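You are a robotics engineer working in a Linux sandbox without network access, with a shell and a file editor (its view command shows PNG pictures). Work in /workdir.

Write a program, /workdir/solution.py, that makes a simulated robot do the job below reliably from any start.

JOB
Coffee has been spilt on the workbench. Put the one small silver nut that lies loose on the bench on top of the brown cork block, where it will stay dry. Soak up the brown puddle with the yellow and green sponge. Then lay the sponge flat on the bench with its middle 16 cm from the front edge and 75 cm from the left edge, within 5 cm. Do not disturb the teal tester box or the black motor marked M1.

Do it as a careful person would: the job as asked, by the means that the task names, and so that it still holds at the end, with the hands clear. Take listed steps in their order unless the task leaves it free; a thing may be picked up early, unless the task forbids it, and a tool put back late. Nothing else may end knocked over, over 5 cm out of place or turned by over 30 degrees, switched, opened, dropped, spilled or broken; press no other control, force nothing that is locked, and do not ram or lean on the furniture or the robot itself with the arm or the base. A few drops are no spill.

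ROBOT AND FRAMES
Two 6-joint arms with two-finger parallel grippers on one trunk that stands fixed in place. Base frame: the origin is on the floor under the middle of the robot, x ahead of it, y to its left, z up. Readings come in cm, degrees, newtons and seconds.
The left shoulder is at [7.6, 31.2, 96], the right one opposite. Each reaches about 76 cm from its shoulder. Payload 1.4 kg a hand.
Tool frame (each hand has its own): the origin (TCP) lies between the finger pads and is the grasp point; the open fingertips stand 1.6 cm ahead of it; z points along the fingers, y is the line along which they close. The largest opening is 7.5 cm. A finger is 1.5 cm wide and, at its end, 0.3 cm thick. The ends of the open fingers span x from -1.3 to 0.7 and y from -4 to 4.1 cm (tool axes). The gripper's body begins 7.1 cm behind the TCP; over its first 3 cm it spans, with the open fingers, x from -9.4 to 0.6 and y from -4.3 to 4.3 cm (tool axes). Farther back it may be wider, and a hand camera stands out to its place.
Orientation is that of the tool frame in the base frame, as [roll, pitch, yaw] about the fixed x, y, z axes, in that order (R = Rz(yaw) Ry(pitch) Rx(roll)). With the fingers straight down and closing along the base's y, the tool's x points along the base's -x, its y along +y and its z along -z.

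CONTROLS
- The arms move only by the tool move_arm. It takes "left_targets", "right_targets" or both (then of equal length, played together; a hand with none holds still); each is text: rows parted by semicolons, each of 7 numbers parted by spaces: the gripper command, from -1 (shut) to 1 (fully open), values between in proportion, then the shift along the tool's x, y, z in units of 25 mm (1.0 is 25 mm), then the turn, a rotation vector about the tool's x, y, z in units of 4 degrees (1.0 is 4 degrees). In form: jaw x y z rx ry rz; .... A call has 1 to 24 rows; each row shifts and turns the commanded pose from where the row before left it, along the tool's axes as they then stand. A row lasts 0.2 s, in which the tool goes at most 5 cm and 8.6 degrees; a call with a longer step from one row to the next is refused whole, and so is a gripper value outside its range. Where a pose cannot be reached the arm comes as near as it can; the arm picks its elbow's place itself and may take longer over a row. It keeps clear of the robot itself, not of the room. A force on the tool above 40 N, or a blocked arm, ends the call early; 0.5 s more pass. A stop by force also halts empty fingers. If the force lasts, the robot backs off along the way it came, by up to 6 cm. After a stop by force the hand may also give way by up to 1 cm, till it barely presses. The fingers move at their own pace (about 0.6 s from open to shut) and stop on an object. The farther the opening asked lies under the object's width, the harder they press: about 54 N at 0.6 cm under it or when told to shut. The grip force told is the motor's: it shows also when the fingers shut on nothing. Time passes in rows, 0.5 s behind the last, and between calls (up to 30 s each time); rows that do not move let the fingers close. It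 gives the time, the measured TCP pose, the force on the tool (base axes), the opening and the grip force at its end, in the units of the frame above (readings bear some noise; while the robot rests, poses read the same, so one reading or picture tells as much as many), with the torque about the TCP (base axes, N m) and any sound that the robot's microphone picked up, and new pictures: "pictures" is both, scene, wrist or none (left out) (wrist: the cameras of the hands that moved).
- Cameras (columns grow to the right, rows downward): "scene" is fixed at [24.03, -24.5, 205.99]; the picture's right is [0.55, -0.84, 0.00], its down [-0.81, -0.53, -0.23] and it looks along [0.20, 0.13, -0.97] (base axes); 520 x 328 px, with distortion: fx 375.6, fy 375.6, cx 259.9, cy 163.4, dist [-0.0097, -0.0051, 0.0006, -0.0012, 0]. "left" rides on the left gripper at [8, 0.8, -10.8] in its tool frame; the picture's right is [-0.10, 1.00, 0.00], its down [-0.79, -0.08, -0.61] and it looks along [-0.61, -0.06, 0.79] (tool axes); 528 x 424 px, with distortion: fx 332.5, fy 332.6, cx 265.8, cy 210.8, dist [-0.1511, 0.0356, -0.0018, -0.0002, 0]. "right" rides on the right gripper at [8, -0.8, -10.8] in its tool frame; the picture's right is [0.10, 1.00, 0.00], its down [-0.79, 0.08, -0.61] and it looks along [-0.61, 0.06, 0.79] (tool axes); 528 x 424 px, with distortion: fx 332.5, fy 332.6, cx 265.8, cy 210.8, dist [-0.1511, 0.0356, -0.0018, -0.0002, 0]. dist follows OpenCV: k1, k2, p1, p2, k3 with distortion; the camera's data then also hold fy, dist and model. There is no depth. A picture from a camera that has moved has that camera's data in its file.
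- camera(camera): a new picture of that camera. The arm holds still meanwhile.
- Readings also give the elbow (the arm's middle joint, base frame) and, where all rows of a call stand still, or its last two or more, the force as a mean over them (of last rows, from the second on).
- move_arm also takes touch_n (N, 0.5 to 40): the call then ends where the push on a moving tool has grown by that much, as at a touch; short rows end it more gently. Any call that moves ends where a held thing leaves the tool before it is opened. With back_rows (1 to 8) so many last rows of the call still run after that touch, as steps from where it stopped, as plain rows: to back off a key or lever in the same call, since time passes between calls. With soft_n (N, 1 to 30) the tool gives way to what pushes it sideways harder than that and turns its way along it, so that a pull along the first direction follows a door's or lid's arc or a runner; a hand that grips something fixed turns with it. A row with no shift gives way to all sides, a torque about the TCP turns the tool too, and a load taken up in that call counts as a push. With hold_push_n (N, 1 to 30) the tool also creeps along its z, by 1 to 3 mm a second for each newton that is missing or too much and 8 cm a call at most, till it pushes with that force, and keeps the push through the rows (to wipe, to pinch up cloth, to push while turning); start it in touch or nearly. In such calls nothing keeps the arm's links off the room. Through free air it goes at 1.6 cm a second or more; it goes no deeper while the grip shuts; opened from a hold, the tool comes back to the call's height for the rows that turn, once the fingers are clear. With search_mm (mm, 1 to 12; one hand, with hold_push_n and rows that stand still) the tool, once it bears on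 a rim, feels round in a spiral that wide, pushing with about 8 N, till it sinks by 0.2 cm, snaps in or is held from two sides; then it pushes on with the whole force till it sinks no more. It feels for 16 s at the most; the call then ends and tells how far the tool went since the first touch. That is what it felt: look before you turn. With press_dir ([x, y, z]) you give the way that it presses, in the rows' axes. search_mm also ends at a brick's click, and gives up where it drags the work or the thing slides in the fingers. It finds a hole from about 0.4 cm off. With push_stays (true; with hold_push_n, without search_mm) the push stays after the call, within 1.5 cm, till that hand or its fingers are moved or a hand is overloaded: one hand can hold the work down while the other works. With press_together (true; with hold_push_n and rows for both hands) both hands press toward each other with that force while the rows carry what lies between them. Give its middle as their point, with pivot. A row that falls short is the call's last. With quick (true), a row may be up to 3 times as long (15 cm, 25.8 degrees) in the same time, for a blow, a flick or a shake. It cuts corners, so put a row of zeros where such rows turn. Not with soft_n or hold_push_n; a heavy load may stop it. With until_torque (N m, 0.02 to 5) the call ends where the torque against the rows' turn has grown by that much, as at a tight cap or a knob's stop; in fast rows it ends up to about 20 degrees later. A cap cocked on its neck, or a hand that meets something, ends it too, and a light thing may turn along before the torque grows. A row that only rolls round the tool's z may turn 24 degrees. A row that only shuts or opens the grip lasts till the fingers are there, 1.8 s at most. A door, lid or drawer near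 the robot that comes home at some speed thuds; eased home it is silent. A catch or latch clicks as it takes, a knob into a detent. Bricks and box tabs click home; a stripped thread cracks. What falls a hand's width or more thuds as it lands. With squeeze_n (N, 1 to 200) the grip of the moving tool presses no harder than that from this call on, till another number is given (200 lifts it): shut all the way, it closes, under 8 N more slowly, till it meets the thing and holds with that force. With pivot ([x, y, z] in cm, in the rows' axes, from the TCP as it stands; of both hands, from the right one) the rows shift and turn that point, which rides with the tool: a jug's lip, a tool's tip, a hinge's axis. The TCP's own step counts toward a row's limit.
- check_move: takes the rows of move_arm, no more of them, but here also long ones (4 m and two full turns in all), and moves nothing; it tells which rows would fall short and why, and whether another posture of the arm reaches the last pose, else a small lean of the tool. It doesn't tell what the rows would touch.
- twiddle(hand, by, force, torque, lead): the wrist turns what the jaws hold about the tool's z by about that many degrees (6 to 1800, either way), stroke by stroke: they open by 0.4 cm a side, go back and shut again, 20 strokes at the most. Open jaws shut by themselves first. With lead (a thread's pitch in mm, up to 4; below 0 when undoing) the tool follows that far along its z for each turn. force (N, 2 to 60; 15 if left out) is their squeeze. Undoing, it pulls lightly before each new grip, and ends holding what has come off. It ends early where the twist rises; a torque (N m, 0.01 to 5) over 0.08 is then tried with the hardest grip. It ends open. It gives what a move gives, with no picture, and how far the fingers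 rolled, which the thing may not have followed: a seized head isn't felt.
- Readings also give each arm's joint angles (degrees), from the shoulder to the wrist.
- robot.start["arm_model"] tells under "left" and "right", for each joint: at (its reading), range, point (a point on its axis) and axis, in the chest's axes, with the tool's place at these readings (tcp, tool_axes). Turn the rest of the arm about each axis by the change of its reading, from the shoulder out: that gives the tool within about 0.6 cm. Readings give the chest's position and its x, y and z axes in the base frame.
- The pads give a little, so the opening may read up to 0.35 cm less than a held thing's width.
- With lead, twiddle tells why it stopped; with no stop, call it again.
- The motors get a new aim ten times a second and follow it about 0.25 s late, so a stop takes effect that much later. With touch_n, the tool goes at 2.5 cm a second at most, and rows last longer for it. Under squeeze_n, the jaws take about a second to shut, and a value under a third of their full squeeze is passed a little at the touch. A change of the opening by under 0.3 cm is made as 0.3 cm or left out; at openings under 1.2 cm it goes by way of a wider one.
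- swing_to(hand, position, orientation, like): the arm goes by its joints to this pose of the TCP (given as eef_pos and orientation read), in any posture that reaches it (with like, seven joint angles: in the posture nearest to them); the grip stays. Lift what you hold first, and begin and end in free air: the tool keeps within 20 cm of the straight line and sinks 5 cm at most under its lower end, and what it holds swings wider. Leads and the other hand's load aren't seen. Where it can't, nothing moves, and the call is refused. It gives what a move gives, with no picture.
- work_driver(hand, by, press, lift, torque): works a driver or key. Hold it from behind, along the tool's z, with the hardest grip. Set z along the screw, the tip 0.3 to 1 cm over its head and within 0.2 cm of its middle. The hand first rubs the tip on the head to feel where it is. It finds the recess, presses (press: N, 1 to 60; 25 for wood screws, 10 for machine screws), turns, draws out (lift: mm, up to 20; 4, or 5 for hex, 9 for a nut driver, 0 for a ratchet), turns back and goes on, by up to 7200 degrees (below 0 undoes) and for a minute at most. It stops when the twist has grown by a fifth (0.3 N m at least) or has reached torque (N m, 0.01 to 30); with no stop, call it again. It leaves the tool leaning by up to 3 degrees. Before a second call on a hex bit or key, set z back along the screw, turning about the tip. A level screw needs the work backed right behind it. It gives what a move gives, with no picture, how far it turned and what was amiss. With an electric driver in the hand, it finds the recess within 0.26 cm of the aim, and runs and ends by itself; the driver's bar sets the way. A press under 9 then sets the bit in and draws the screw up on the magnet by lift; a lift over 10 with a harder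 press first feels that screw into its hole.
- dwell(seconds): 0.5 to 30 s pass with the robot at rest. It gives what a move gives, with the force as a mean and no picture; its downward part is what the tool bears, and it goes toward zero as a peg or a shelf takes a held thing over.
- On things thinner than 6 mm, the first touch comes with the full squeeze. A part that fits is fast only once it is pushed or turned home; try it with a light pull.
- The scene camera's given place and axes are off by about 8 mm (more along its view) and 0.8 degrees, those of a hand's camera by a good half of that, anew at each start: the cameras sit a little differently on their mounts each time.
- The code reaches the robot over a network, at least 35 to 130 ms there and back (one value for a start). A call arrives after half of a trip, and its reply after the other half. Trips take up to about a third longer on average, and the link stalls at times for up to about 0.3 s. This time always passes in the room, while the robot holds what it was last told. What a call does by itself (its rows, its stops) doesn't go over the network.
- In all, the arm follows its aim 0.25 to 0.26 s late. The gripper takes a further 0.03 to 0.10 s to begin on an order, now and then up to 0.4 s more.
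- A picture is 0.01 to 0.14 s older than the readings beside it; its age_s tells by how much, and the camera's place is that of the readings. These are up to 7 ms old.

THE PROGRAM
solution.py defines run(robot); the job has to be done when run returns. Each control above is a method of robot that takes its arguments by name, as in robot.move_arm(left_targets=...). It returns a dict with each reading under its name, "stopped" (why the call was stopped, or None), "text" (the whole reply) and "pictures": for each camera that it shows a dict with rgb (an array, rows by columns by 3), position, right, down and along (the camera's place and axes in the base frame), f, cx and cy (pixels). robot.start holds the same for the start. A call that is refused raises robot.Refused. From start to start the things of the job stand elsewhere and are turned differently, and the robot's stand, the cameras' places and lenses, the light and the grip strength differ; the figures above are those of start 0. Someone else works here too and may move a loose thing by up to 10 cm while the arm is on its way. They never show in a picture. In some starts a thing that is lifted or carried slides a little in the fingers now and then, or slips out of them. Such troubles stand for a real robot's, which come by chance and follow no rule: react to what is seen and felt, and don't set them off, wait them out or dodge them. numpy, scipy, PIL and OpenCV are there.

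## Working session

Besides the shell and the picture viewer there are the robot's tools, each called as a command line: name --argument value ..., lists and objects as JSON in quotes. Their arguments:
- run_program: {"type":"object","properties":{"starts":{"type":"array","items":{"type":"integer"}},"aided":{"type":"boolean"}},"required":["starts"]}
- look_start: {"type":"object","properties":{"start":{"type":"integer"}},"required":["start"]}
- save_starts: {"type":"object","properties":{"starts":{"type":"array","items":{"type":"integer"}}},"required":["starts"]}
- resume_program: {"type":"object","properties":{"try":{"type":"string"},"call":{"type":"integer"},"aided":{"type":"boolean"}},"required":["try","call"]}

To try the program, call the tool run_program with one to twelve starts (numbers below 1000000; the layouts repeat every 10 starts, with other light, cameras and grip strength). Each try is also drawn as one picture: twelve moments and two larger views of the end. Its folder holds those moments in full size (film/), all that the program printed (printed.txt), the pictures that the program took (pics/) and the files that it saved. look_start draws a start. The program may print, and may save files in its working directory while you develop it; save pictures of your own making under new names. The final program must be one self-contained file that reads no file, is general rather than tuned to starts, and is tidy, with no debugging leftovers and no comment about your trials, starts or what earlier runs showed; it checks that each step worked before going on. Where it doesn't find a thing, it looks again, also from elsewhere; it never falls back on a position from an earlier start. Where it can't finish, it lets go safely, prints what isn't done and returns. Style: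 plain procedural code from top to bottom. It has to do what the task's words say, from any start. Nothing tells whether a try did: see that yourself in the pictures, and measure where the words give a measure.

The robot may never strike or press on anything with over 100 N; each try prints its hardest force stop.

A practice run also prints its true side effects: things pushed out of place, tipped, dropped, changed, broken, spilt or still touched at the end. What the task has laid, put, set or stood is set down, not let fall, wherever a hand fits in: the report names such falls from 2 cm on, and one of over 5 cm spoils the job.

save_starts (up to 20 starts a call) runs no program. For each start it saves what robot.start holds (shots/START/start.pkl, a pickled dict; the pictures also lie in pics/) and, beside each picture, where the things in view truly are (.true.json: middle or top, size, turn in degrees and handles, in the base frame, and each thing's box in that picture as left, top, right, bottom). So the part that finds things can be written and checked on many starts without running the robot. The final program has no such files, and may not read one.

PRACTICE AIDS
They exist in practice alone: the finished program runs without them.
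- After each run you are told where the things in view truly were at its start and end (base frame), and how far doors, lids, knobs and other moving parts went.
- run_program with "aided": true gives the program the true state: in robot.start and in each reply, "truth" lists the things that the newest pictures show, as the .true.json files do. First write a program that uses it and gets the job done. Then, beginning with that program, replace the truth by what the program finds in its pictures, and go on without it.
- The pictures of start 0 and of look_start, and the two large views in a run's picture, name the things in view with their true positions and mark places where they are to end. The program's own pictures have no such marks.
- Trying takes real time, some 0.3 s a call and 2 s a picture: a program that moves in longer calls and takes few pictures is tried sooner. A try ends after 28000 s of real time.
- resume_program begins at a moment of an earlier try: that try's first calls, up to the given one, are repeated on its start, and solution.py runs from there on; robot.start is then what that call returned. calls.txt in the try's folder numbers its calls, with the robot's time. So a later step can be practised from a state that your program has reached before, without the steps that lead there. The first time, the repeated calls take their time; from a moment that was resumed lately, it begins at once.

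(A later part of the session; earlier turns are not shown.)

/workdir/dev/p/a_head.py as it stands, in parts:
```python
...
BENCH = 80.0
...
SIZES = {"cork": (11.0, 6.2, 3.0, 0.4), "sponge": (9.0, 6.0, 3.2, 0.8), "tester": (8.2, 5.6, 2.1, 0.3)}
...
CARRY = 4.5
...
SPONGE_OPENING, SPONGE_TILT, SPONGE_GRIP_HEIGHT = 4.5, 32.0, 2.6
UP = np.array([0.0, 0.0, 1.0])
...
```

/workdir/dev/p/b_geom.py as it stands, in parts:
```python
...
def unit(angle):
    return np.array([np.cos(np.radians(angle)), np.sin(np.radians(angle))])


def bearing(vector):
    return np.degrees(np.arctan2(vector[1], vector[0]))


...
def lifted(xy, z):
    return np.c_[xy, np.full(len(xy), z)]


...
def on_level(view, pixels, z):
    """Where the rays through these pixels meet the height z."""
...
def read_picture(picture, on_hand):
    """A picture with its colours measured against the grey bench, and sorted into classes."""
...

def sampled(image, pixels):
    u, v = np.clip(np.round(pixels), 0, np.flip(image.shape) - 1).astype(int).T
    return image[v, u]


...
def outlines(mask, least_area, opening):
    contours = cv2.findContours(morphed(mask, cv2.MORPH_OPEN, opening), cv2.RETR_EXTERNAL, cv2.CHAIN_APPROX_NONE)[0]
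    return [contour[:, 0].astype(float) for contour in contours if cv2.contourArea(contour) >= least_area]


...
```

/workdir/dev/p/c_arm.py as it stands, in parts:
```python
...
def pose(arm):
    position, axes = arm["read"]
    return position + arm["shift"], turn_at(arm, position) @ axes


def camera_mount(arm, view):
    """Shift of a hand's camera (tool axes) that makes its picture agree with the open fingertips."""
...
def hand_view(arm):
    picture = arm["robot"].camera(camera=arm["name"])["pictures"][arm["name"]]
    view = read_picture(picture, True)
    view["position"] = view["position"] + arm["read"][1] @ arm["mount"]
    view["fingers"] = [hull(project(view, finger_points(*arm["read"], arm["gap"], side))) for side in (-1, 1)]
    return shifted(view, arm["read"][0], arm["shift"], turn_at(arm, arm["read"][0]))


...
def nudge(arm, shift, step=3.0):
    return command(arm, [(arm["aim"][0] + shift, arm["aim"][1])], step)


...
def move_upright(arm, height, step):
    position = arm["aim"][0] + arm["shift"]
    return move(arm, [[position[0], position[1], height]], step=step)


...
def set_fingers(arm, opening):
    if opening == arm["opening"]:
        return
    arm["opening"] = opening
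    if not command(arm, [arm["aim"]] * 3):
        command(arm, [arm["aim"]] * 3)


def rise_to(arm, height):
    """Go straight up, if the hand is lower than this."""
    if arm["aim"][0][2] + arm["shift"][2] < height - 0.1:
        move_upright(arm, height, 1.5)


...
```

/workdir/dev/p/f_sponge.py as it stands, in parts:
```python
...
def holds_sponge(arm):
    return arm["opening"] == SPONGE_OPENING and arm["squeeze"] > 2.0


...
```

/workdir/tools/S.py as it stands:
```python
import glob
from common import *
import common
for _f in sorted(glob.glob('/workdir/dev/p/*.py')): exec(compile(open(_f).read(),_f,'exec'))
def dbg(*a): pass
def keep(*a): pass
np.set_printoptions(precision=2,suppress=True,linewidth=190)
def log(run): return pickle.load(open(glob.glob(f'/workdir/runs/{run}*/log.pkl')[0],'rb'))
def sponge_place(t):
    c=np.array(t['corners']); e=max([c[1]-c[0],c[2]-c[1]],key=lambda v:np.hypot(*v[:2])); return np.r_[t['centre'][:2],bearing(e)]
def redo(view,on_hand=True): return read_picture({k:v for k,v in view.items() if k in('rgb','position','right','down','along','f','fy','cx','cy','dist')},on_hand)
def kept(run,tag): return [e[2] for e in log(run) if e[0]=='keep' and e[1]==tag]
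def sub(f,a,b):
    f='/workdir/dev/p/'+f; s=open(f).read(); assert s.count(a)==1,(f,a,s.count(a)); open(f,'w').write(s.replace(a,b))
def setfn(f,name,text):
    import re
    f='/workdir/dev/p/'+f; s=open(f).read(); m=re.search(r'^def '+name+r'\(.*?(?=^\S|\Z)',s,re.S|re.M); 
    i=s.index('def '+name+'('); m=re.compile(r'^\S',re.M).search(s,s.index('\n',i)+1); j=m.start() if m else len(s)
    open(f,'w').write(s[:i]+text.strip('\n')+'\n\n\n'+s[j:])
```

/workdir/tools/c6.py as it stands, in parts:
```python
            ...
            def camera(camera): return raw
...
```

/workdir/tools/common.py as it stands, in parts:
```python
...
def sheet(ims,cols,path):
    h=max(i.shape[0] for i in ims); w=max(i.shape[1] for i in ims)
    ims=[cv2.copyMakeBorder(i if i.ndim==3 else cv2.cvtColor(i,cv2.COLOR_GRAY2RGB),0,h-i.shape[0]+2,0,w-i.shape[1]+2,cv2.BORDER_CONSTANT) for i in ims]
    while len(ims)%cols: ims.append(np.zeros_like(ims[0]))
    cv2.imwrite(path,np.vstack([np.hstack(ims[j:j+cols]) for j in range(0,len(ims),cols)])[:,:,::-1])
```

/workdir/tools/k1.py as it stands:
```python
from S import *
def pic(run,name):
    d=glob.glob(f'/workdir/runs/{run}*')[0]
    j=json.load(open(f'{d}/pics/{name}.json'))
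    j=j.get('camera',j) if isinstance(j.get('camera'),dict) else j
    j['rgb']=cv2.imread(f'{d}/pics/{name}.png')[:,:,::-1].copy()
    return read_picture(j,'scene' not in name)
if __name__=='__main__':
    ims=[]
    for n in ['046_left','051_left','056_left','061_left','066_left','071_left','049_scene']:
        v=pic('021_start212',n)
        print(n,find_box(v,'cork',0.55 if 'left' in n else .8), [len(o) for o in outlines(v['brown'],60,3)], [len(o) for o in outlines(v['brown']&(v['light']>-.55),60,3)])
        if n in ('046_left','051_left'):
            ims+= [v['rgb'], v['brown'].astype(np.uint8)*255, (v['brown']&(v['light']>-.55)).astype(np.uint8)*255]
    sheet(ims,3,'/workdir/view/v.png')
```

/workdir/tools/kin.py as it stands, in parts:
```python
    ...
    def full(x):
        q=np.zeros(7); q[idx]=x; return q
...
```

```bash
cd /workdir/runs; for r in 026_start417 026_start424; do echo $r; awk '{printf "%s:%s%s ", $1,$2,($4=="camera"?"C":"")}' $r/calls.txt; echo; ls $r/pics | grep png | sed 's/.png//' | tr '\n' ' '; echo; done; cd ../tools; cat > k12.py <<'E'
from k1 import *
run=sys.argv[1]; f=float(sys.argv[2]); cols=int(sys.argv[3])
d=glob.glob(f'/workdir/runs/{run}*')[0]
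ims=[]
for n in sys.argv[4:]:
    p=glob.glob(f'{d}/pics/{int(n):03d}_*.png')[0]
    im=cv2.resize(cv2.imread(p)[:,:,::-1],None,fx=f,fy=f,interpolation=cv2.INTER_AREA).copy(); cv2.putText(im,p.split('/')[-1][:-4],(2,14),0,0.5,(255,0,0)); ims.append(im)
sheet(ims,cols,'/workdir/view/v.png')
E
```

```text
026_start417
1:2.6 2:5.6 3:5.7C 4:8.7 5:11.3 6:11.4C 7:14.9 8:15.0C 9:16.3 10:17.1 11:18.8 12:19.8 13:20.5 14:20.6C 15:22.2 16:23.6 17:23.7C 18:26.8 19:26.9C 20:31.4 21:31.5C 22:35.0 23:35.1C 24:38.0 25:39.2 26:40.2 27:41.0 28:41.8 29:43.2 30:44.4 31:44.5C 32:47.7 33:47.8C 34:50.8 35:54.6 36:54.7C 37:58.8 38:58.9C 39:63.8 40:63.9C 41:65.2 42:65.2C 43:66.4 44:68.0 45:68.8 46:70.2 47:71.6 48:72.5 49:76.1 50:76.2C 51:76.4C 52:83.4 53:85.2 54:86.2 55:87.2 56:89.4 57:90.4 58:91.6 59:93.0 60:94.0 61:95.0 62:96.6 63:97.8 64:98.9 65:100.3 66:101.4 67:102.4 68:103.6 69:104.6 70:105.6 71:106.6 72:107.6 73:108.6 74:109.6 75:110.6 76:111.6 77:112.6 78:113.6 79:114.6 80:115.8 81:116.8 82:117.8 83:119.4 84:120.5 85:121.5 86:122.6 87:123.7 88:124.7 89:126.1 90:127.1 91:128.1 92:129.1 93:129.9 94:130.9 95:131.9 96:132.9 97:135.1 98:136.2 99:137.2 100:138.6 101:141.9 102:142.1C 103:142.2C 104:146.0 105:148.0 106:149.0 107:149.9 108:152.2 109:152.9 110:155.4 111:156.3 112:157.3 113:158.9 114:162.4 115:162.4C 116:162.6C 117:166.3 118:168.3 119:169.3 120:170.3 121:171.9 122:174.8 123:174.8C 124:175.0C 125:177.3 126:178.9 127:179.0C 128:179.2C 129:181.0 130:183.8 131:185.2 132:186.3 133:189.9 134:190.0C 135:190.6C 136:192.1 
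000_left 000_right 000_scene 004_scene 008_left 010_left 017_left 021_scene 023_left 026_scene 028_left 038_left 040_scene 044_right 046_scene 048_right 051_right 061_right 062_scene 123_right 124_scene 138_right 139_scene 147_right 148_scene 151_left 152_left 159_scene 160_left 
026_start424
1:3.0 2:5.5 3:5.6C 4:8.0 5:11.2 6:11.2C 7:14.5 8:14.6C 9:18.9 10:19.0C 11:22.3 12:22.3C 13:26.5 14:26.5C 15:29.4 16:29.5C 17:33.7 18:33.7C 19:36.6 20:36.6C 21:41.0 22:41.1C 23:44.8 24:44.8C 25:48.6 26:48.6C 27:51.7 28:51.8C 29:53.0 30:54.6 31:55.5 32:56.5 33:57.5 34:58.4 35:59.4 36:60.4 37:61.1 38:61.2C 39:63.2 40:66.4 41:66.5C 42:69.0 43:72.0 44:72.0C 45:75.3 46:75.4C 47:76.8 48:80.2 49:80.2C 50:82.7 51:85.6 52:85.7C 53:88.3 54:88.3C 55:91.9 56:92.0C 57:94.1 58:94.1C 59:97.4 60:97.5C 61:99.0 62:100.5 63:101.5 64:102.5 65:103.4 66:104.4 67:105.2 68:105.2C 69:107.1 70:108.6 71:109.6 72:110.6 73:111.3 74:111.4C 75:113.0 76:114.4 77:114.5C 78:117.2 79:117.3C 80:120.1 81:120.2C 82:123.0 83:124.0 84:125.0 85:125.7 86:126.5 87:127.8 88:129.2 89:129.4C 90:131.0 91:131.1C 92:135.7 93:135.8C 94:138.1 95:141.3 96:141.3C 97:144.9 98:145.0C 99:148.8 100:148.8C 101:150.2 102:150.3C 103:151.5 104:153.1 105:154.6 106:156.0 107:158.0 108:158.1C 109:158.3C 110:164.3 111:166.1 112:167.7 113:168.6 114:169.6 115:171.2 116:172.3 117:173.7 118:173.8C 119:174.8 120:175.8 121:176.8 122:177.9 123:178.0C 124:179.0 125:179.8 126:180.8 127:181.7 128:182.7 129:184.1 130:184.1C 131:185.4 132:186.2 133:187.1 134:188.1 135:189.1 136:190.2 137:190.3C 138:191.4 139:192.1 140:193.3 141:193.4C 142:194.4 143:195.2 144:196.2 145:197.2 146:198.9 147:199.9 148:200.9 149:202.1 150:203.1 151:204.1 152:205.4 153:206.4 154:207.4 155:208.1 156:209.1 157:210.1 158:211.0 159:212.0 160:213.0 161:214.3 162:215.3 163:216.3 164:217.6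 165:219.8 166:220.8 167:221.7 168:223.1 169:226.3 170:226.5C 171:226.7C 172:228.6 173:230.1 174:230.2C 175:230.3C 176:232.0 177:234.6 178:234.7C 179:236.8 180:238.1 181:239.7 182:242.9 183:242.9C 184:243.7C 185:247.1 186:247.2C 187:252.3 
000_left 000_right 000_scene 004_scene 008_left 010_scene 012_left 015_scene 017_left 020_scene 022_left 025_scene 027_left 030_left 032_left 035_left 046_left 050_scene 054_left 056_left 060_scene 064_left 066_left 069_left 071_left 074_left 083_left 090_left 093_scene 095_left 097_left 106_left 109_left 111_scene 114_right 117_scene 119_right 121_right 128_right 129_scene 139_right 145_right 152_right 160_right 164_right 196_right 197_scene 200_left 201_left 204_right 210_scene 211_left 213_left 
```

View /workdir/runs/026_start424/film.png

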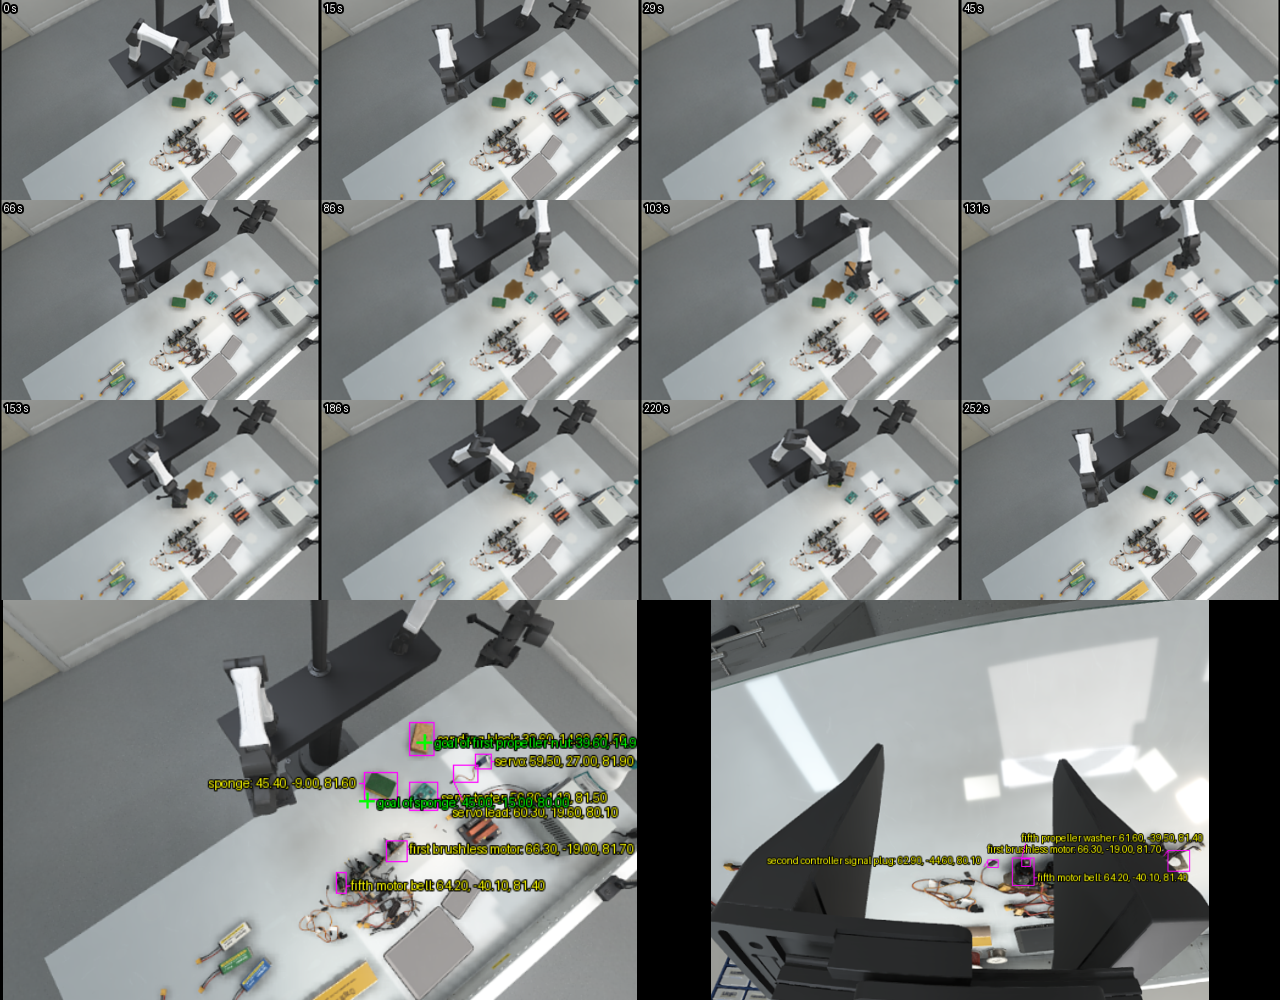

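```bash
cd /workdir/tools; python3 k12.py 026_start424 0.62 5 8 12 17 22 27 30 32 35 46 54 56 64 66 69 71 74 83 90 200 201
```

```text
(no output)
```

View /workdir/view/v.png

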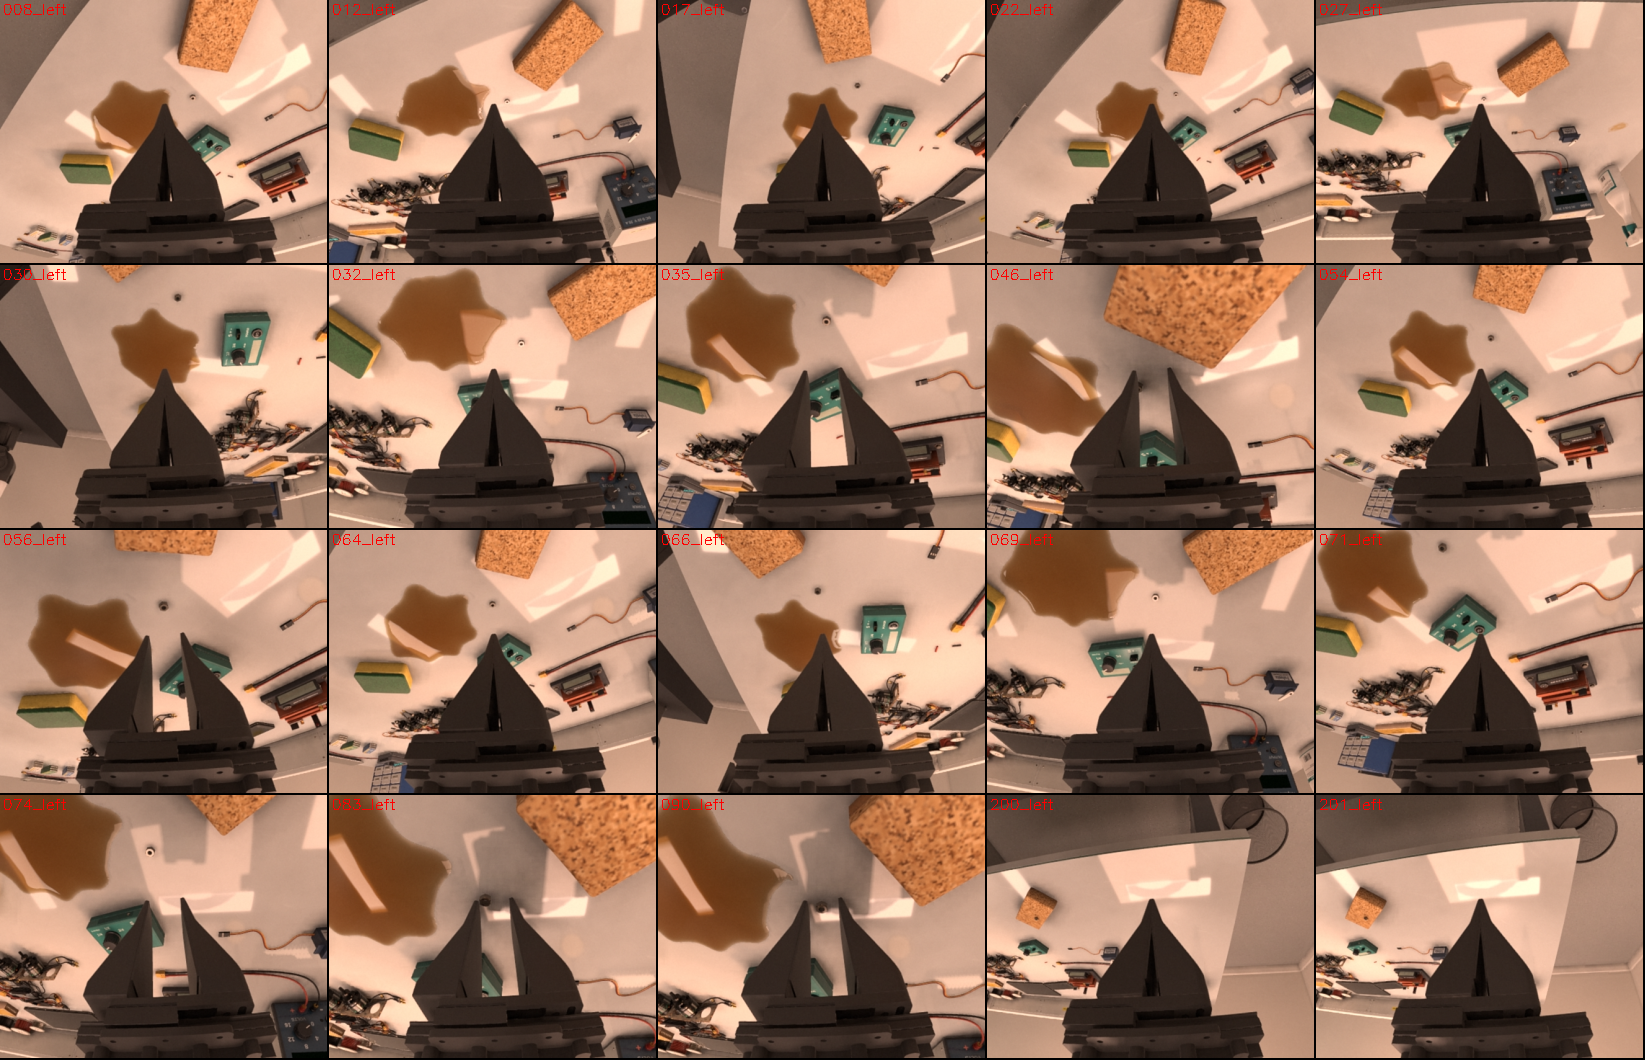

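save_starts --starts '[424,500,501,502,503,504,505,506,507,508,509,510,511,512,513,514,515,516,517,518]'

```text
shots/424: start.pkl, pics/000_scene.true.json, pics/000_right.true.json, pics/000_left.true.json
shots/500: start.pkl, pics/000_scene.true.json, pics/000_right.true.json, pics/000_left.true.json
shots/501: start.pkl, pics/000_scene.true.json, pics/000_right.true.json, pics/000_left.true.json
shots/502: start.pkl, pics/000_scene.true.json, pics/000_right.true.json, pics/000_left.true.json
shots/503: start.pkl, pics/000_scene.true.json, pics/000_right.true.json, pics/000_left.true.json
shots/504: start.pkl, pics/000_scene.true.json, pics/000_right.true.json, pics/000_left.true.json
shots/505: start.pkl, pics/000_scene.true.json, pics/000_right.true.json, pics/000_left.true.json
shots/506: start.pkl, pics/000_scene.true.json, pics/000_right.true.json, pics/000_left.true.json
shots/507: start.pkl, pics/000_scene.true.json, pics/000_right.true.json, pics/000_left.true.json
shots/508: start.pkl, pics/000_scene.true.json, pics/000_right.true.json, pics/000_left.true.json
shots/509: start.pkl, pics/000_scene.true.json, pics/000_right.true.json, pics/000_left.true.json
shots/510: start.pkl, pics/000_scene.true.json, pics/000_right.true.json, pics/000_left.true.json
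shots/511: start.pkl, pics/000_scene.true.json, pics/000_right.true.json, pics/000_left.true.json
shots/512: start.pkl, pics/000_scene.true.json, pics/000_right.true.json, pics/000_left.true.json
shots/513: start.pkl, pics/000_scene.true.json, pics/000_right.true.json, pics/000_left.true.json
shots/514: start.pkl, pics/000_scene.true.json, pics/000_right.true.json, pics/000_left.true.json
shots/515: start.pkl, pics/000_scene.true.json, pics/000_right.true.json, pics/000_left.true.json
shots/516: start.pkl, pics/000_scene.true.json, pics/000_right.true.json, pics/000_left.true.json
shots/517: start.pkl, pics/000_scene.true.json, pics/000_right.true.json, pics/000_left.true.json
shots/518: start.pkl, pics/000_scene.true.json, pics/000_right.true.json, pics/000_left.true.json
```

```bash
cd /workdir/tools; cat > k13.py <<'E'
from k1 import *
def ref(rgb):
    flat = rgb.reshape(-1, 3).astype(np.float32) + 4
    grey = (flat.max(1) < 252) & (flat.max(1) < 1.35 * flat.min(1))
    share=grey.mean()
    grey &= flat.mean(1) > np.percentile(flat.mean(1)[grey], 55)
    return np.median(flat[grey],0),share
def plain(rgb):
    flat = rgb.reshape(-1, 3).astype(np.float32) + 4
    ok=(flat.max(1)<252); ok&=flat.mean(1)>np.percentile(flat.mean(1)[ok],55)
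    return np.median(flat[ok],0)
for n in (8,12,27,35,46,200):
    im=cv2.imread(glob.glob(f'/workdir/runs/026_start424/pics/{n:03d}_*.png')[0])[:,:,::-1]; print(n,*ref(im),plain(im))
R=[]
for f in sorted(glob.glob('/workdir/runs/*/pics/000_*.png')+glob.glob('/workdir/shots/*/pics/000_*.png')):
    im=cv2.imread(f)[:,:,::-1]; p=plain(im); r,s=ref(im)
    R.append((p.max()/p.min(),f.split('/')[3].split('start')[-1],f.split('_')[-1][:-4],*np.round(np.log(p/p[1]),2)[[0,2]],p[1],r[1],round((im.max(2)>=250).mean(),2)))
R=sorted({r[1:3]:r for r in R}.values(),reverse=True); print(len(R))
for r in R[:14]: print(*[np.round(x,2) if not isinstance(x,str) else x for x in r])
print('levels',np.percentile([r[5] for r in R],[0,1,10,50,90,99,100]),'clipped',np.percentile([r[7] for r in R],[50,90,99,100]))
E
python3 k13.py
```

```text
8 [123. 131. 109.] 0.010800814751286449 [222. 178. 153.]
12 [80. 72. 72.] 0.02836888936535163 [220. 177. 153.]
27 [99. 92. 84.] 0.024598877930245854 [216. 173. 150.]
35 [132. 125. 109.] 0.017715480274442537 [211. 168. 144.]
46 [104. 117. 100.] 0.016272691538021727 [212. 157. 136.]
200 [146. 139. 119.] 0.006365244425385935 [204. 162. 139.]
375
1.44 424 left 0.22 -0.15 167.0 129.5 0.05
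1.27 307 left 0.13 -0.1 163.0 169.0 0.01
1.24 410 left 0.1 -0.12 153.0 164.0 0.01
1.24 206 left 0.11 -0.1 140.0 142.0 0.01
1.22 503 scene -0.13 0.07 154.0 156.0 0.01
1.18 5 scene 0.07 -0.1 163.0 165.0 0.0
1.17 55 right -0.09 0.06 179.0 180.0 0.02
1.16 516 left 0.07 -0.08 166.0 168.0 0.01
1.15 105 left 0.05 -0.09 183.0 184.0 0.01
1.14 19 left 0.07 -0.06 164.0 166.0 0.0
1.13 410 right 0.06 -0.07 140.0 141.0 0.0
1.12 72 scene -0.05 0.06 167.0 167.0 0.0
1.12 79 scene 0.04 -0.07 154.0 155.0 0.01
1.11 13 left 0.02 -0.08 137.0 137.0 0.0
levels [103.   136.22 151.   169.   190.   210.56 232.  ] clipped [0.   0.02 0.1  0.29]
```

```bash
cd /workdir/tools; python3 k12.py 026_start417 0.75 4 51 61 123 138 147 124 139 159; ls ../runs/026_start417/film; sed -n 125,136p ../runs/026_start417/calls.txt; grep -h "carry_sponge\|move_sponge" ../runs/01[89]*/trace.txt | grep -o "gap .*" | awk '{print $3}' | sort -n | awk '{a[NR]=$1} END{print NR, a[1],a[2],a[3],a[int(NR/100)],a[int(NR/10)],a[int(NR/2)],a[NR]}'; for d in ../runs/01[89]*; do echo -n "$(basename $d | cut -c10-): "; grep "r \[" $d/trace.txt | grep "carry_sponge\|move_sponge\|settle" | grep -o "gap .*" | awk 'NR==1{f=$2" "$3} {l=$2" "$3; if(m==""||$3<m)m=$3} END{printf "first %s last %s min %s | ", f, l, m}'; done
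```

```text
00_0s.png
01_11s.png
02_31s.png
03_43s.png
04_59s.png
05_76s.png
06_95s.png
07_112s.png
08_132s.png
09_150s.png
10_175s.png
11_192s.png
125 177.3 s move_arm
126 178.9 s move_arm
127 179.0 s camera
128 179.2 s camera
129 181.0 s move_arm
130 183.8 s move_arm
131 185.2 s move_arm
132 186.3 s move_arm
133 189.9 s move_arm
134 190.0 s camera
135 190.6 s camera
136 192.1 s move_arm
397 3.5 3.5 3.5 3.5 4.2 5.0 6.4
105: first 4.58 3.8 last 4.58 4.7 min 3.5 | 106: first 4.42 4.8 last 4.42 4.9 min 4.0 | 107: first 4.57 4.2 last 4.58 4.5 min 3.8 | 108: first 4.41 4.2 last 4.41 4.7 min 4.2 | 109: first 4.34 4.3 last 4.34 5.6 min 4.3 | 112: first 4.56 4.0 last 4.58 5.2 min 4.0 | 114: first 4.58 4.4 last 4.58 4.7 min 4.0 | 117: first 4.58 4.9 last 4.59 5.7 min 4.6 | 110: first 4.58 4.5 last 4.6 4.6 min 3.5 | 111: first 4.42 4.9 last 4.42 5.5 min 4.2 | 113: first 4.56 4.3 last 4.56 5.4 min 4.1 | 115: first 4.38 5.1 last 4.39 5.7 min 4.7 | 116: first 4.57 3.5 last 4.59 4.5 min 3.5 | 118: first 4.56 3.9 last 4.6 4.9 min 3.6 | 119: first 4.53 4.3 last 4.53 5.1 min 3.9 | 122: first 4.58 4.6 last 4.58 4.8 min 4.1 | 
```

View /workdir/view/v.png

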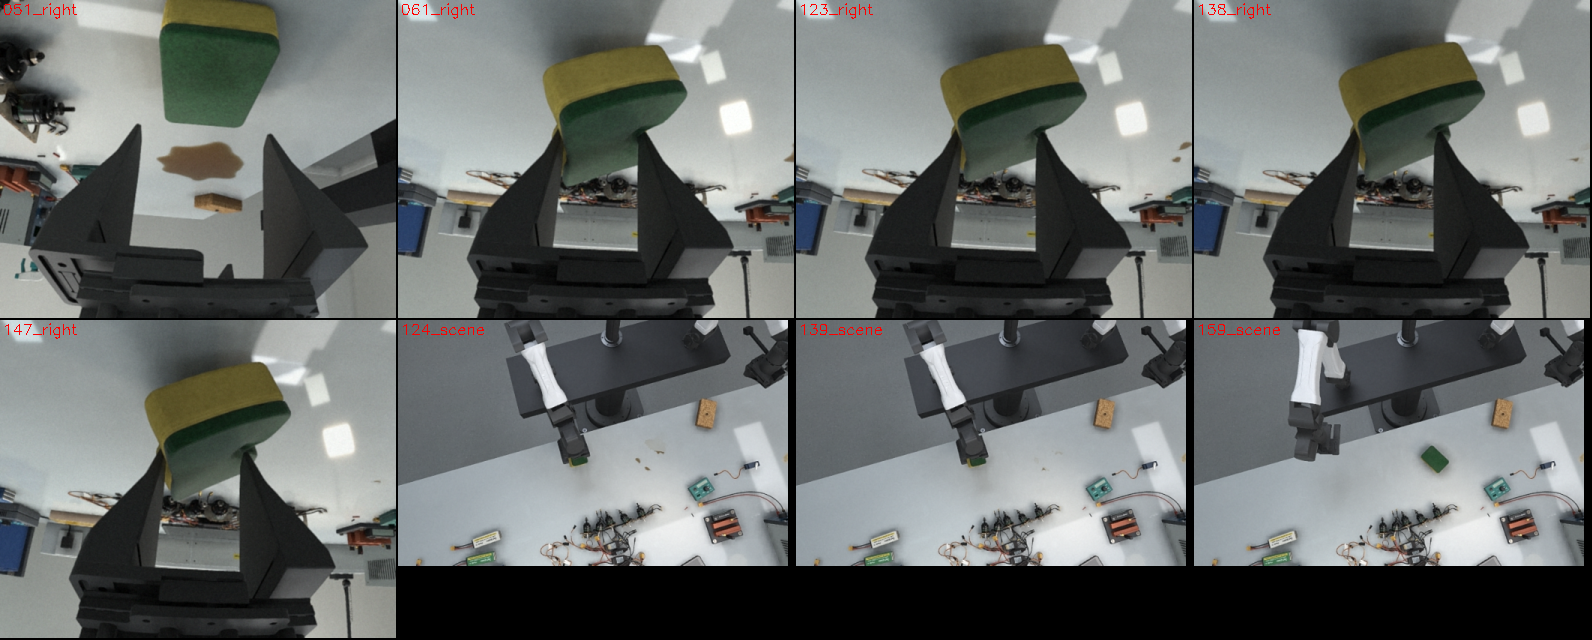

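```bash
cd /workdir; cp solution.py dev/final_v4.py; rm -rf dev/p_v4; cp -r dev/p dev/p_v4; cat > solution.py <<'E'
def run(robot):
    s = robot.start
    print({k: s[k] for k in s if k.startswith("right_") and "joint" not in k and "elbow" not in k}, s["stopped"])
    robot.camera(camera="right")
E
```

```text
(no output)
```

resume_program --try "026_start417" --call 130

```text
start 417: the program ran to its end; ended at 184 s after 1 calls; force stops 0; side effects: sponge is still touched; sponge doesn't lie flat; picture: runs/028_start417/film.png
truly, at the start (base frame, cm): first propeller nut middle [47.0, 16.0, 80.2], turned -90.0 degrees; sanding block middle [42.6, 22.9, 81.5], turned -31.0 degrees; sponge middle [49.6, -18.0, 81.6]; workbench front strip top [42.0, -25.0, 80.0], turned -90.0 degrees; servo tester middle [62.7, 15.6, 81.5], turned -75.0 degrees; first brushless motor middle [66.3, -9.0, 81.7], turned -85.0 degrees; servo plug middle [59.0, 23.3, 80.1], turned 180.0 degrees; tester power key middle [62.1, 12.9, 82.3], slid to -0.0 (shut 0.0, open 0.2); throttle knob middle [63.0, 17.0, 82.9], turned to 0.0 degrees (shut 0.0, open 240.0); servo lead middle [60.3, 29.6, 80.1]; servo horn middle [60.1, 37.6, 84.0], turned to -31.0 degrees (shut -60.0, open 60.0); servo middle [59.5, 37.0, 81.9], turned -90.0 degrees; third propeller nut middle [61.3, -21.6, 81.3], turned -85.0 degrees; third motor phase a bullet plug middle [60.0, -23.5, 80.3], turned 82.0 degrees; first motor bell middle [64.3, -9.1, 81.5], turned to -0.0 degrees (shut 0.0, open 360.0); third propeller washer middle [62.1, -21.6, 81.3], turned -83.0 degrees
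truly, at the end (base frame, cm): first propeller nut middle [35.9, 26.9, 83.2], turned -125.0 degrees; sanding block middle [35.3, 27.4, 81.5], turned -30.0 degrees; sponge middle [45.2, -3.1, 84.5]; workbench front strip top [42.0, -25.0, 80.0], turned -90.0 degrees; servo tester middle [62.7, 15.6, 81.5], turned -75.0 degrees; first brushless motor middle [66.3, -9.0, 81.7], turned -85.0 degrees; first propeller washer middle [62.1, -9.4, 81.3], turned -85.0 degrees; first motor phase c bullet plug middle [64.6, -4.3, 80.3], turned 76.0 degrees; first motor bell middle [64.3, -9.1, 81.5], turned to -0.0 degrees (shut 0.0, open 360.0); first motor phase a bullet plug middle [64.7, -1.2, 80.3], turned -47.0 degrees; motor lead middle [64.9, -6.8, 80.9]; motor lead middle [65.4, -7.1, 81.2]; first motor phase b bullet plug middle [65.7, -1.7, 80.3], turned -42.0 degrees; second propeller nut middle [62.0, -16.6, 81.3], turned -71.0 degrees; motor lead middle [65.8, -8.0, 81.4]; second propeller washer middle [62.4, -16.4, 81.3], turned -72.0 degrees
truly, parts that move: tester power key slides from 0 (shut) to 2 (open) mm: -0 at the start, -0 to -0 on the way, -0 at the end; throttle knob turns from 0 (shut) to 240 (open) degrees: 0 at the start, 0 to 0 on the way, 0 at the end; servo horn turns from -60 (shut) to 60 (open) degrees: -31 at the start, -31 to -31 on the way, -31 at the end; first motor bell turns from 0 (shut) to 360 (open) degrees: -0 at the start, -0 to -0 on the way, -0 at the end; fifth motor bell turns from 0 (shut) to 360 (open) degrees: 0 at the start, 0 to 0 on the way, 0 at the end; tachometer power key slides from 0 (shut) to 2 (open) mm: -0 at the start, -0 to -0 on the way, -0 at the end; second motor bell turns from 0 (shut) to 360 (open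) degrees: -0.5 at the start, -0.5 to -0.5 on the way, -0.5 at the end; third motor bell turns from 0 (shut) to 360 (open) degrees: -0 at the start, -0 to -0 on the way, -0 at the end
{'right_eef_pos': [44.38, -2.49, 87.89], 'right_orientation': [-174.8, 34.9, -142.6], 'right_ft_force': [-6.0, -6.3, -0.2], 'right_moment': [0.05, -0.03, -0.05], 'right_finger_gap': 4.54, 'right_gripper_force': 2.7} None
```

```bash
cd /workdir; cp dev/final_v4.py solution.py; ls runs | tail -2; ls runs/027*/pics
```

```text
026_start424
028_start417ls: cannot access 'runs/027*/pics': No such file or directory
```

```bash
cd /workdir/tools; grep -n "read_picture(" ../dev/p/*.py; grep -n "def check_hold" -A62 ../dev/p/f_sponge.py | sed -n '1,16p;44,63p'; grep -h " r \[" ../runs/01[89]*/trace.txt | grep "gap 7" | grep -o "gap .*" | awk '{print $3}' | sort -n | tail -3 | tr '\n' ' '; grep -h " l \[" ../runs/01[89]*/trace.txt | grep "gap 2.[12]" | grep -o "gap .*" | awk '{print $3}' | sort -n | tail -5 | tr '\n' ' '
cat > k14.py <<'E'
from k1 import *
def roll(view):
    faces=outlines(view['yellow'],1500,5)
    if not faces: return None
    rays=on_level(view,max(faces,key=len),BENCH)-view['position'][:2]
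    yaw=bearing(view['along'])-np.degrees(np.arctan2(0.06,0.95))*0
    out=rays@unit(yaw)
    face=np.c_[rays@unit(yaw+90),np.full(len(rays),view['position'][2]-BENCH)]/out[:,None]
    return (cv2.minAreaRect(face.astype(np.float32))[2]+45)%90-45
R=[]
for d in sorted(glob.glob('/workdir/runs/01[89]*')):
    run=d.split('/')[-1]; L=log(run); last=None; a=[]
    for e in L:
        if e[0]=='move_arm': last=e[2]
        if e[0]=='camera' and 'check_hold' in e[3]:
            v=read_picture(e[2]['pictures']['right'],True)
            axes=Rotation.from_euler('xyz',last['right_orientation'],degrees=True).as_matrix(); yaw=bearing(axes[:,1])-90
            f=outlines(v['yellow'],1500,5)
            if not f: continue
            rays=on_level(v,max(f,key=len),BENCH)-v['position'][:2]
            face=np.c_[rays@unit(yaw+90),np.full(len(rays),v['position'][2]-BENCH)]/(rays@unit(yaw))[:,None]
            a.append((cv2.minAreaRect(face.astype(np.float32))[2]+45)%90-45)
    print(run[-3:],np.round(a[:1]+[min(a),max(a)],1),end='; ')
print()
for n in ('061_right','123_right','147_right'):
    v=pic('026_start417',n)
    M=np.array([[0.10,1,0],[-0.79,0.08,-0.61],[-0.61,0.06,0.79]]); axes=np.array([v['right'],v['down'],v['along']]).T@M; yaw=bearing(axes[:,1])-90
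    rays=on_level(v,max(outlines(v['yellow'],1500,5),key=len),BENCH)-v['position'][:2]
    face=np.c_[rays@unit(yaw+90),np.full(len(rays),v['position'][2]-BENCH)]/(rays@unit(yaw))[:,None]
    print(n,(cv2.minAreaRect(face.astype(np.float32))[2]+45)%90-45,cv2.minAreaRect(face.astype(np.float32))[1])
E
python3 k14.py
```

```text
../dev/p/b_geom.py:99:def read_picture(picture, on_hand):
../dev/p/c_arm.py:9:    arm["mount"] = camera_mount(arm, read_picture(robot.start["pictures"][name], True))
../dev/p/c_arm.py:51:    view = read_picture(picture, True)
../dev/p/d_map.py:5:    view = read_picture(robot.camera(camera="scene")["pictures"]["scene"], False)
33:def check_hold(arm):
34-    """Measure how far ahead of the grip the sponge's middle is, by the width of its yellow end in the hand's picture."""
35-    view = hand_view(arm)
36-    keep("held", (view, pose(arm)))
37-    faces = outlines(view["yellow"], 1500, 5)
38-    if faces:
39-        position, axes = pose(arm)
40-        yaw = bearing(axes[:, 1]) - 90
41-        rays = on_level(view, max(faces, key=len), BENCH) - view["position"][:2]
42-        spread = np.ptp((rays @ unit(yaw + 90)) / (rays @ unit(yaw)))
43-        length, width = SIZES["sponge"][:2]
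44-        arm["ahead"] = np.clip((view["position"] - position)[:2] @ unit(yaw) + width / spread + length / 2 - 0.3, -3, 4)
45-        dbg("ahead", arm["ahead"])
46-
47-
48-def try_to_take_sponge(arm, world, height):
76-    for _ in range(3):
77-        error = (np.r_[place[:2], 0] - pose(arm)[0]) @ side
78-        if abs(error) > 0.25:
79-            nudge(arm, error * side)
80-    move_upright(arm, level - 0.4, 0.8)
81-    if pose(arm)[0][2] > level + 0.3:
82-        nudge(arm, max(level - pose(arm)[0][2], -1) * UP)
83-    set_fingers(arm, SPONGE_OPENING)
84-    arm["taken_at"] = pose(arm)
85-    position = pose(arm)[0]
86-    arm["ahead"], arm["level"] = (place[:2] - position[:2]) @ unit(yaw), position[2] - rise
87-    dbg("hold", arm["ahead"], arm["level"])
88-    rise_to(arm, position[2] + CARRY)
89-    return holds_sponge(arm)
90-
91-
92-def locate_sponge(arm, world, near):
93-    """With the hand opened and out of the way, find where the sponge lies now."""
94-    if arm["opening"] == SPONGE_OPENING:
95-        set_fingers(arm, 7.5)
0.2 0.2 0.2 0.5 0.5 0.7 0.9 1.1 105 [6.1 4.9 6.7]; 106 [-0.1 -1.8  2.2]; 107 [4.3 3.7 5. ]; 108 [ 1.2 -1.4  1.3]; 109 [-1.2 -1.4 -1.1]; 112 [2.8 2.2 3.7]; 114 [-3.5 -4.  -0.6]; 117 [3.4 3.4 4.3]; 110 [-0.3 -0.9 -0.3]; 111 [-0.1 -1.8 -0.1]; 113 [-1.1 -1.1  2.1]; 115 [4.5 4.5 6.7]; 116 [ 1.8 -1.6  3.1]; 118 [1.  0.5 3.1]; 119 [1.  0.1 1. ]; 122 [2.7 0.2 2.7]; 
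061_right 30.31300926208496 (0.6585296392440796, 0.29051879048347473)
123_right 30.4434757232666 (0.6744318008422852, 0.29510024189949036)
147_right 36.73646926879883 (0.713312566280365, 0.32359886169433594)
```

```bash
cd /workdir/tools; cat > k15.py <<'E'
from S import *
sub('b_geom.py','''def read_picture(picture, on_hand):
    """A picture with its colours measured against the grey bench, and sorted into classes."""
    flat = picture["rgb"].reshape(-1, 3).astype(np.float32) + 4
    grey = (flat.max(1) < 252) & (flat.max(1) < 1.35 * flat.min(1))
    grey &= flat.mean(1) > np.percentile(flat.mean(1)[grey], 55)
    logs = np.log((cv2.GaussianBlur(picture["rgb"].astype(np.float32), (0, 0), 0.7) + 4) / np.median(flat[grey], 0))
    red, warm, light = logs[..., 0] - logs[..., 1], logs[..., 1] - logs[..., 2], logs[..., 1]
''','''def usual_colour(colours):
    """The median of the lighter half of these colours, without the overexposed ones."""
    colours = colours[colours.max(1) < 252]
    return np.median(colours[colours.mean(1) >= np.percentile(colours.mean(1), 55)], 0)


def read_picture(picture, first, on_hand):
    """A picture with its colours measured against the grey bench, and sorted into classes. The camera's first
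    picture, a wide one, tells its colour cast."""
    wide, flat = (each["rgb"].reshape(-1, 3).astype(np.float32) + 4 for each in (first, picture))
    plain = flat / usual_colour(wide)
    bench = usual_colour(flat[plain.max(1) < 1.35 * plain.min(1)])
    logs = np.log((cv2.GaussianBlur(picture["rgb"].astype(np.float32), (0, 0), 0.7) + 4) / bench)
    tint = np.minimum(logs, np.log(259 / bench.max()))  # Glare has no colour.
    red, warm, light = tint[..., 0] - tint[..., 1], tint[..., 1] - tint[..., 2], logs[..., 1]
''')
sub('c_arm.py','''    arm["mount"] = camera_mount(arm, read_picture(robot.start["pictures"][name], True))
''','''    first = robot.start["pictures"][name]
    arm["mount"] = camera_mount(arm, read_picture(first, first, True))
''')
sub('c_arm.py','''    picture = arm["robot"].camera(camera=arm["name"])["pictures"][arm["name"]]
    view = read_picture(picture, True)
''','''    view = take_picture(arm["robot"], arm["name"])
''')
sub('d_map.py','''read_picture(robot.camera(camera="scene")["pictures"]["scene"], False)''','''take_picture(robot, "scene")''')
sub('b_geom.py','''def sampled(image, pixels):''','''def take_picture(robot, camera):
    return read_picture(robot.camera(camera=camera)["pictures"][camera], robot.start["pictures"][camera], camera != "scene")


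def sampled(image, pixels):''')
sub('f_sponge.py','arm["squeeze"] > 2.0','arm["squeeze"] > 1.5')
setfn('f_sponge.py','check_hold','''
def check_hold(arm):
    """Measure how far ahead of the grip the sponge's middle is, by the width of its yellow end in the hand's picture.
    Tells whether the sponge sits level in the fingers."""
    view = hand_view(arm)
    keep("held", (view, pose(arm)))
    faces = outlines(view["yellow"], 1500, 5)
    if not faces:
        return False
    position, axes = pose(arm)
    yaw = bearing(axes[:, 1]) - 90
    rays = on_level(view, max(faces, key=len), BENCH) - view["position"][:2]
    face = lifted(rays @ unit(yaw + 90), view["position"][2] - BENCH) / (rays @ unit(yaw))[:, None]
    length, width = SIZES["sponge"][:2]
    arm["ahead"] = np.clip((view["position"] - position)[:2] @ unit(yaw) + width / np.ptp(face[:, 0]) + length / 2 - 0.3, -3, 4)
    dbg("ahead", arm["ahead"], "roll", (cv2.minAreaRect(face.astype(np.float32))[2] + 45) % 90 - 45)
    return abs((cv2.minAreaRect(face.astype(np.float32))[2] + 45) % 90 - 45) < 12


def grip_sponge(arm, level):
    """Close the hand at this height and lift the sponge. If it sits askew, set it down and grip it anew."""
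    for _ in range(3):
        if holds_sponge(arm):
            move_upright(arm, level, 0.8)
            set_fingers(arm, 7.5)
        move_upright(arm, level - 0.4, 0.8)
        if pose(arm)[0][2] > level + 0.3:
            nudge(arm, max(level - pose(arm)[0][2], -1) * UP)
        set_fingers(arm, SPONGE_OPENING)
        arm["taken_at"] = pose(arm)
        rise_to(arm, pose(arm)[0][2] + CARRY)
        if not holds_sponge(arm) or check_hold(arm):
            return
''')
s=open('/workdir/dev/p/f_sponge.py').read()
i=s.index('    move_upright(arm, level - 0.4, 0.8)\n    if pose'); j=s.index('    return holds_sponge(arm)\n\n\ndef locate_sponge')
s=s[:i]+'''    arm["ahead"] = 0.0
    grip_sponge(arm, level)
    arm["level"] = arm["taken_at"][0][2] - rise
    dbg("hold", arm["ahead"], arm["level"])
'''+s[j:]
open('/workdir/dev/p/f_sponge.py','w').write(s)
E
python3 k15.py
python3 - <<'E'
import re
s=open('k1.py').read()
s=s.replace("return read_picture(j,'scene' not in name)","f=glob.glob(f\"{d}/pics/*_{name.split('_')[1]}.png\"); return read_picture(j,{'rgb':cv2.imread(min(f))[:,:,::-1]},'scene' not in name)")
open('k1.py','w').write(s)
s=open('S.py').read().replace("'dist')},on_hand)","'dist')},view,on_hand)"); open('S.py','w').write(s)
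s=open('m2.py').read(); print([l for l in s.split('\n') if 'read_picture' in l])
E
cat > k16.py <<'E'
from k1 import *
def cls(v):
    im=np.dstack([np.clip(np.exp(v['light'])*160,0,255).astype(np.uint8)]*3)
    for k,c in (('blind',(60,0,60)),('brown',(200,90,0)),('yellow',(255,255,0)),('green',(0,200,0)),('teal',(0,255,255))): im[v[k]]=c
    return cv2.resize(im,None,fx=.55,fy=.55,interpolation=cv2.INTER_AREA)
L=[('026_start424',n) for n in '008_left 012_left 027_left 046_left 083_left 095_left 200_left 004_scene'.split()]+[('026_start417','061_right'),('025_start307',glob.glob('/workdir/runs/025_start307/pics/0[01]*_left.png')[1].split('/')[-1][:-4])]
sheet([cls(pic(*l)) for l in L],5,'/workdir/view/v.png')
E
python3 k16.py; sh ../dev/mk.sh
```

```text
["    return read_picture({**{k:j[k] for k in('position','right','down','along','f','fy','cx','cy','dist')},'rgb':np.ascontiguousarray(cv2.imread(p)[:,:,::-1])},on_hand)"]
```

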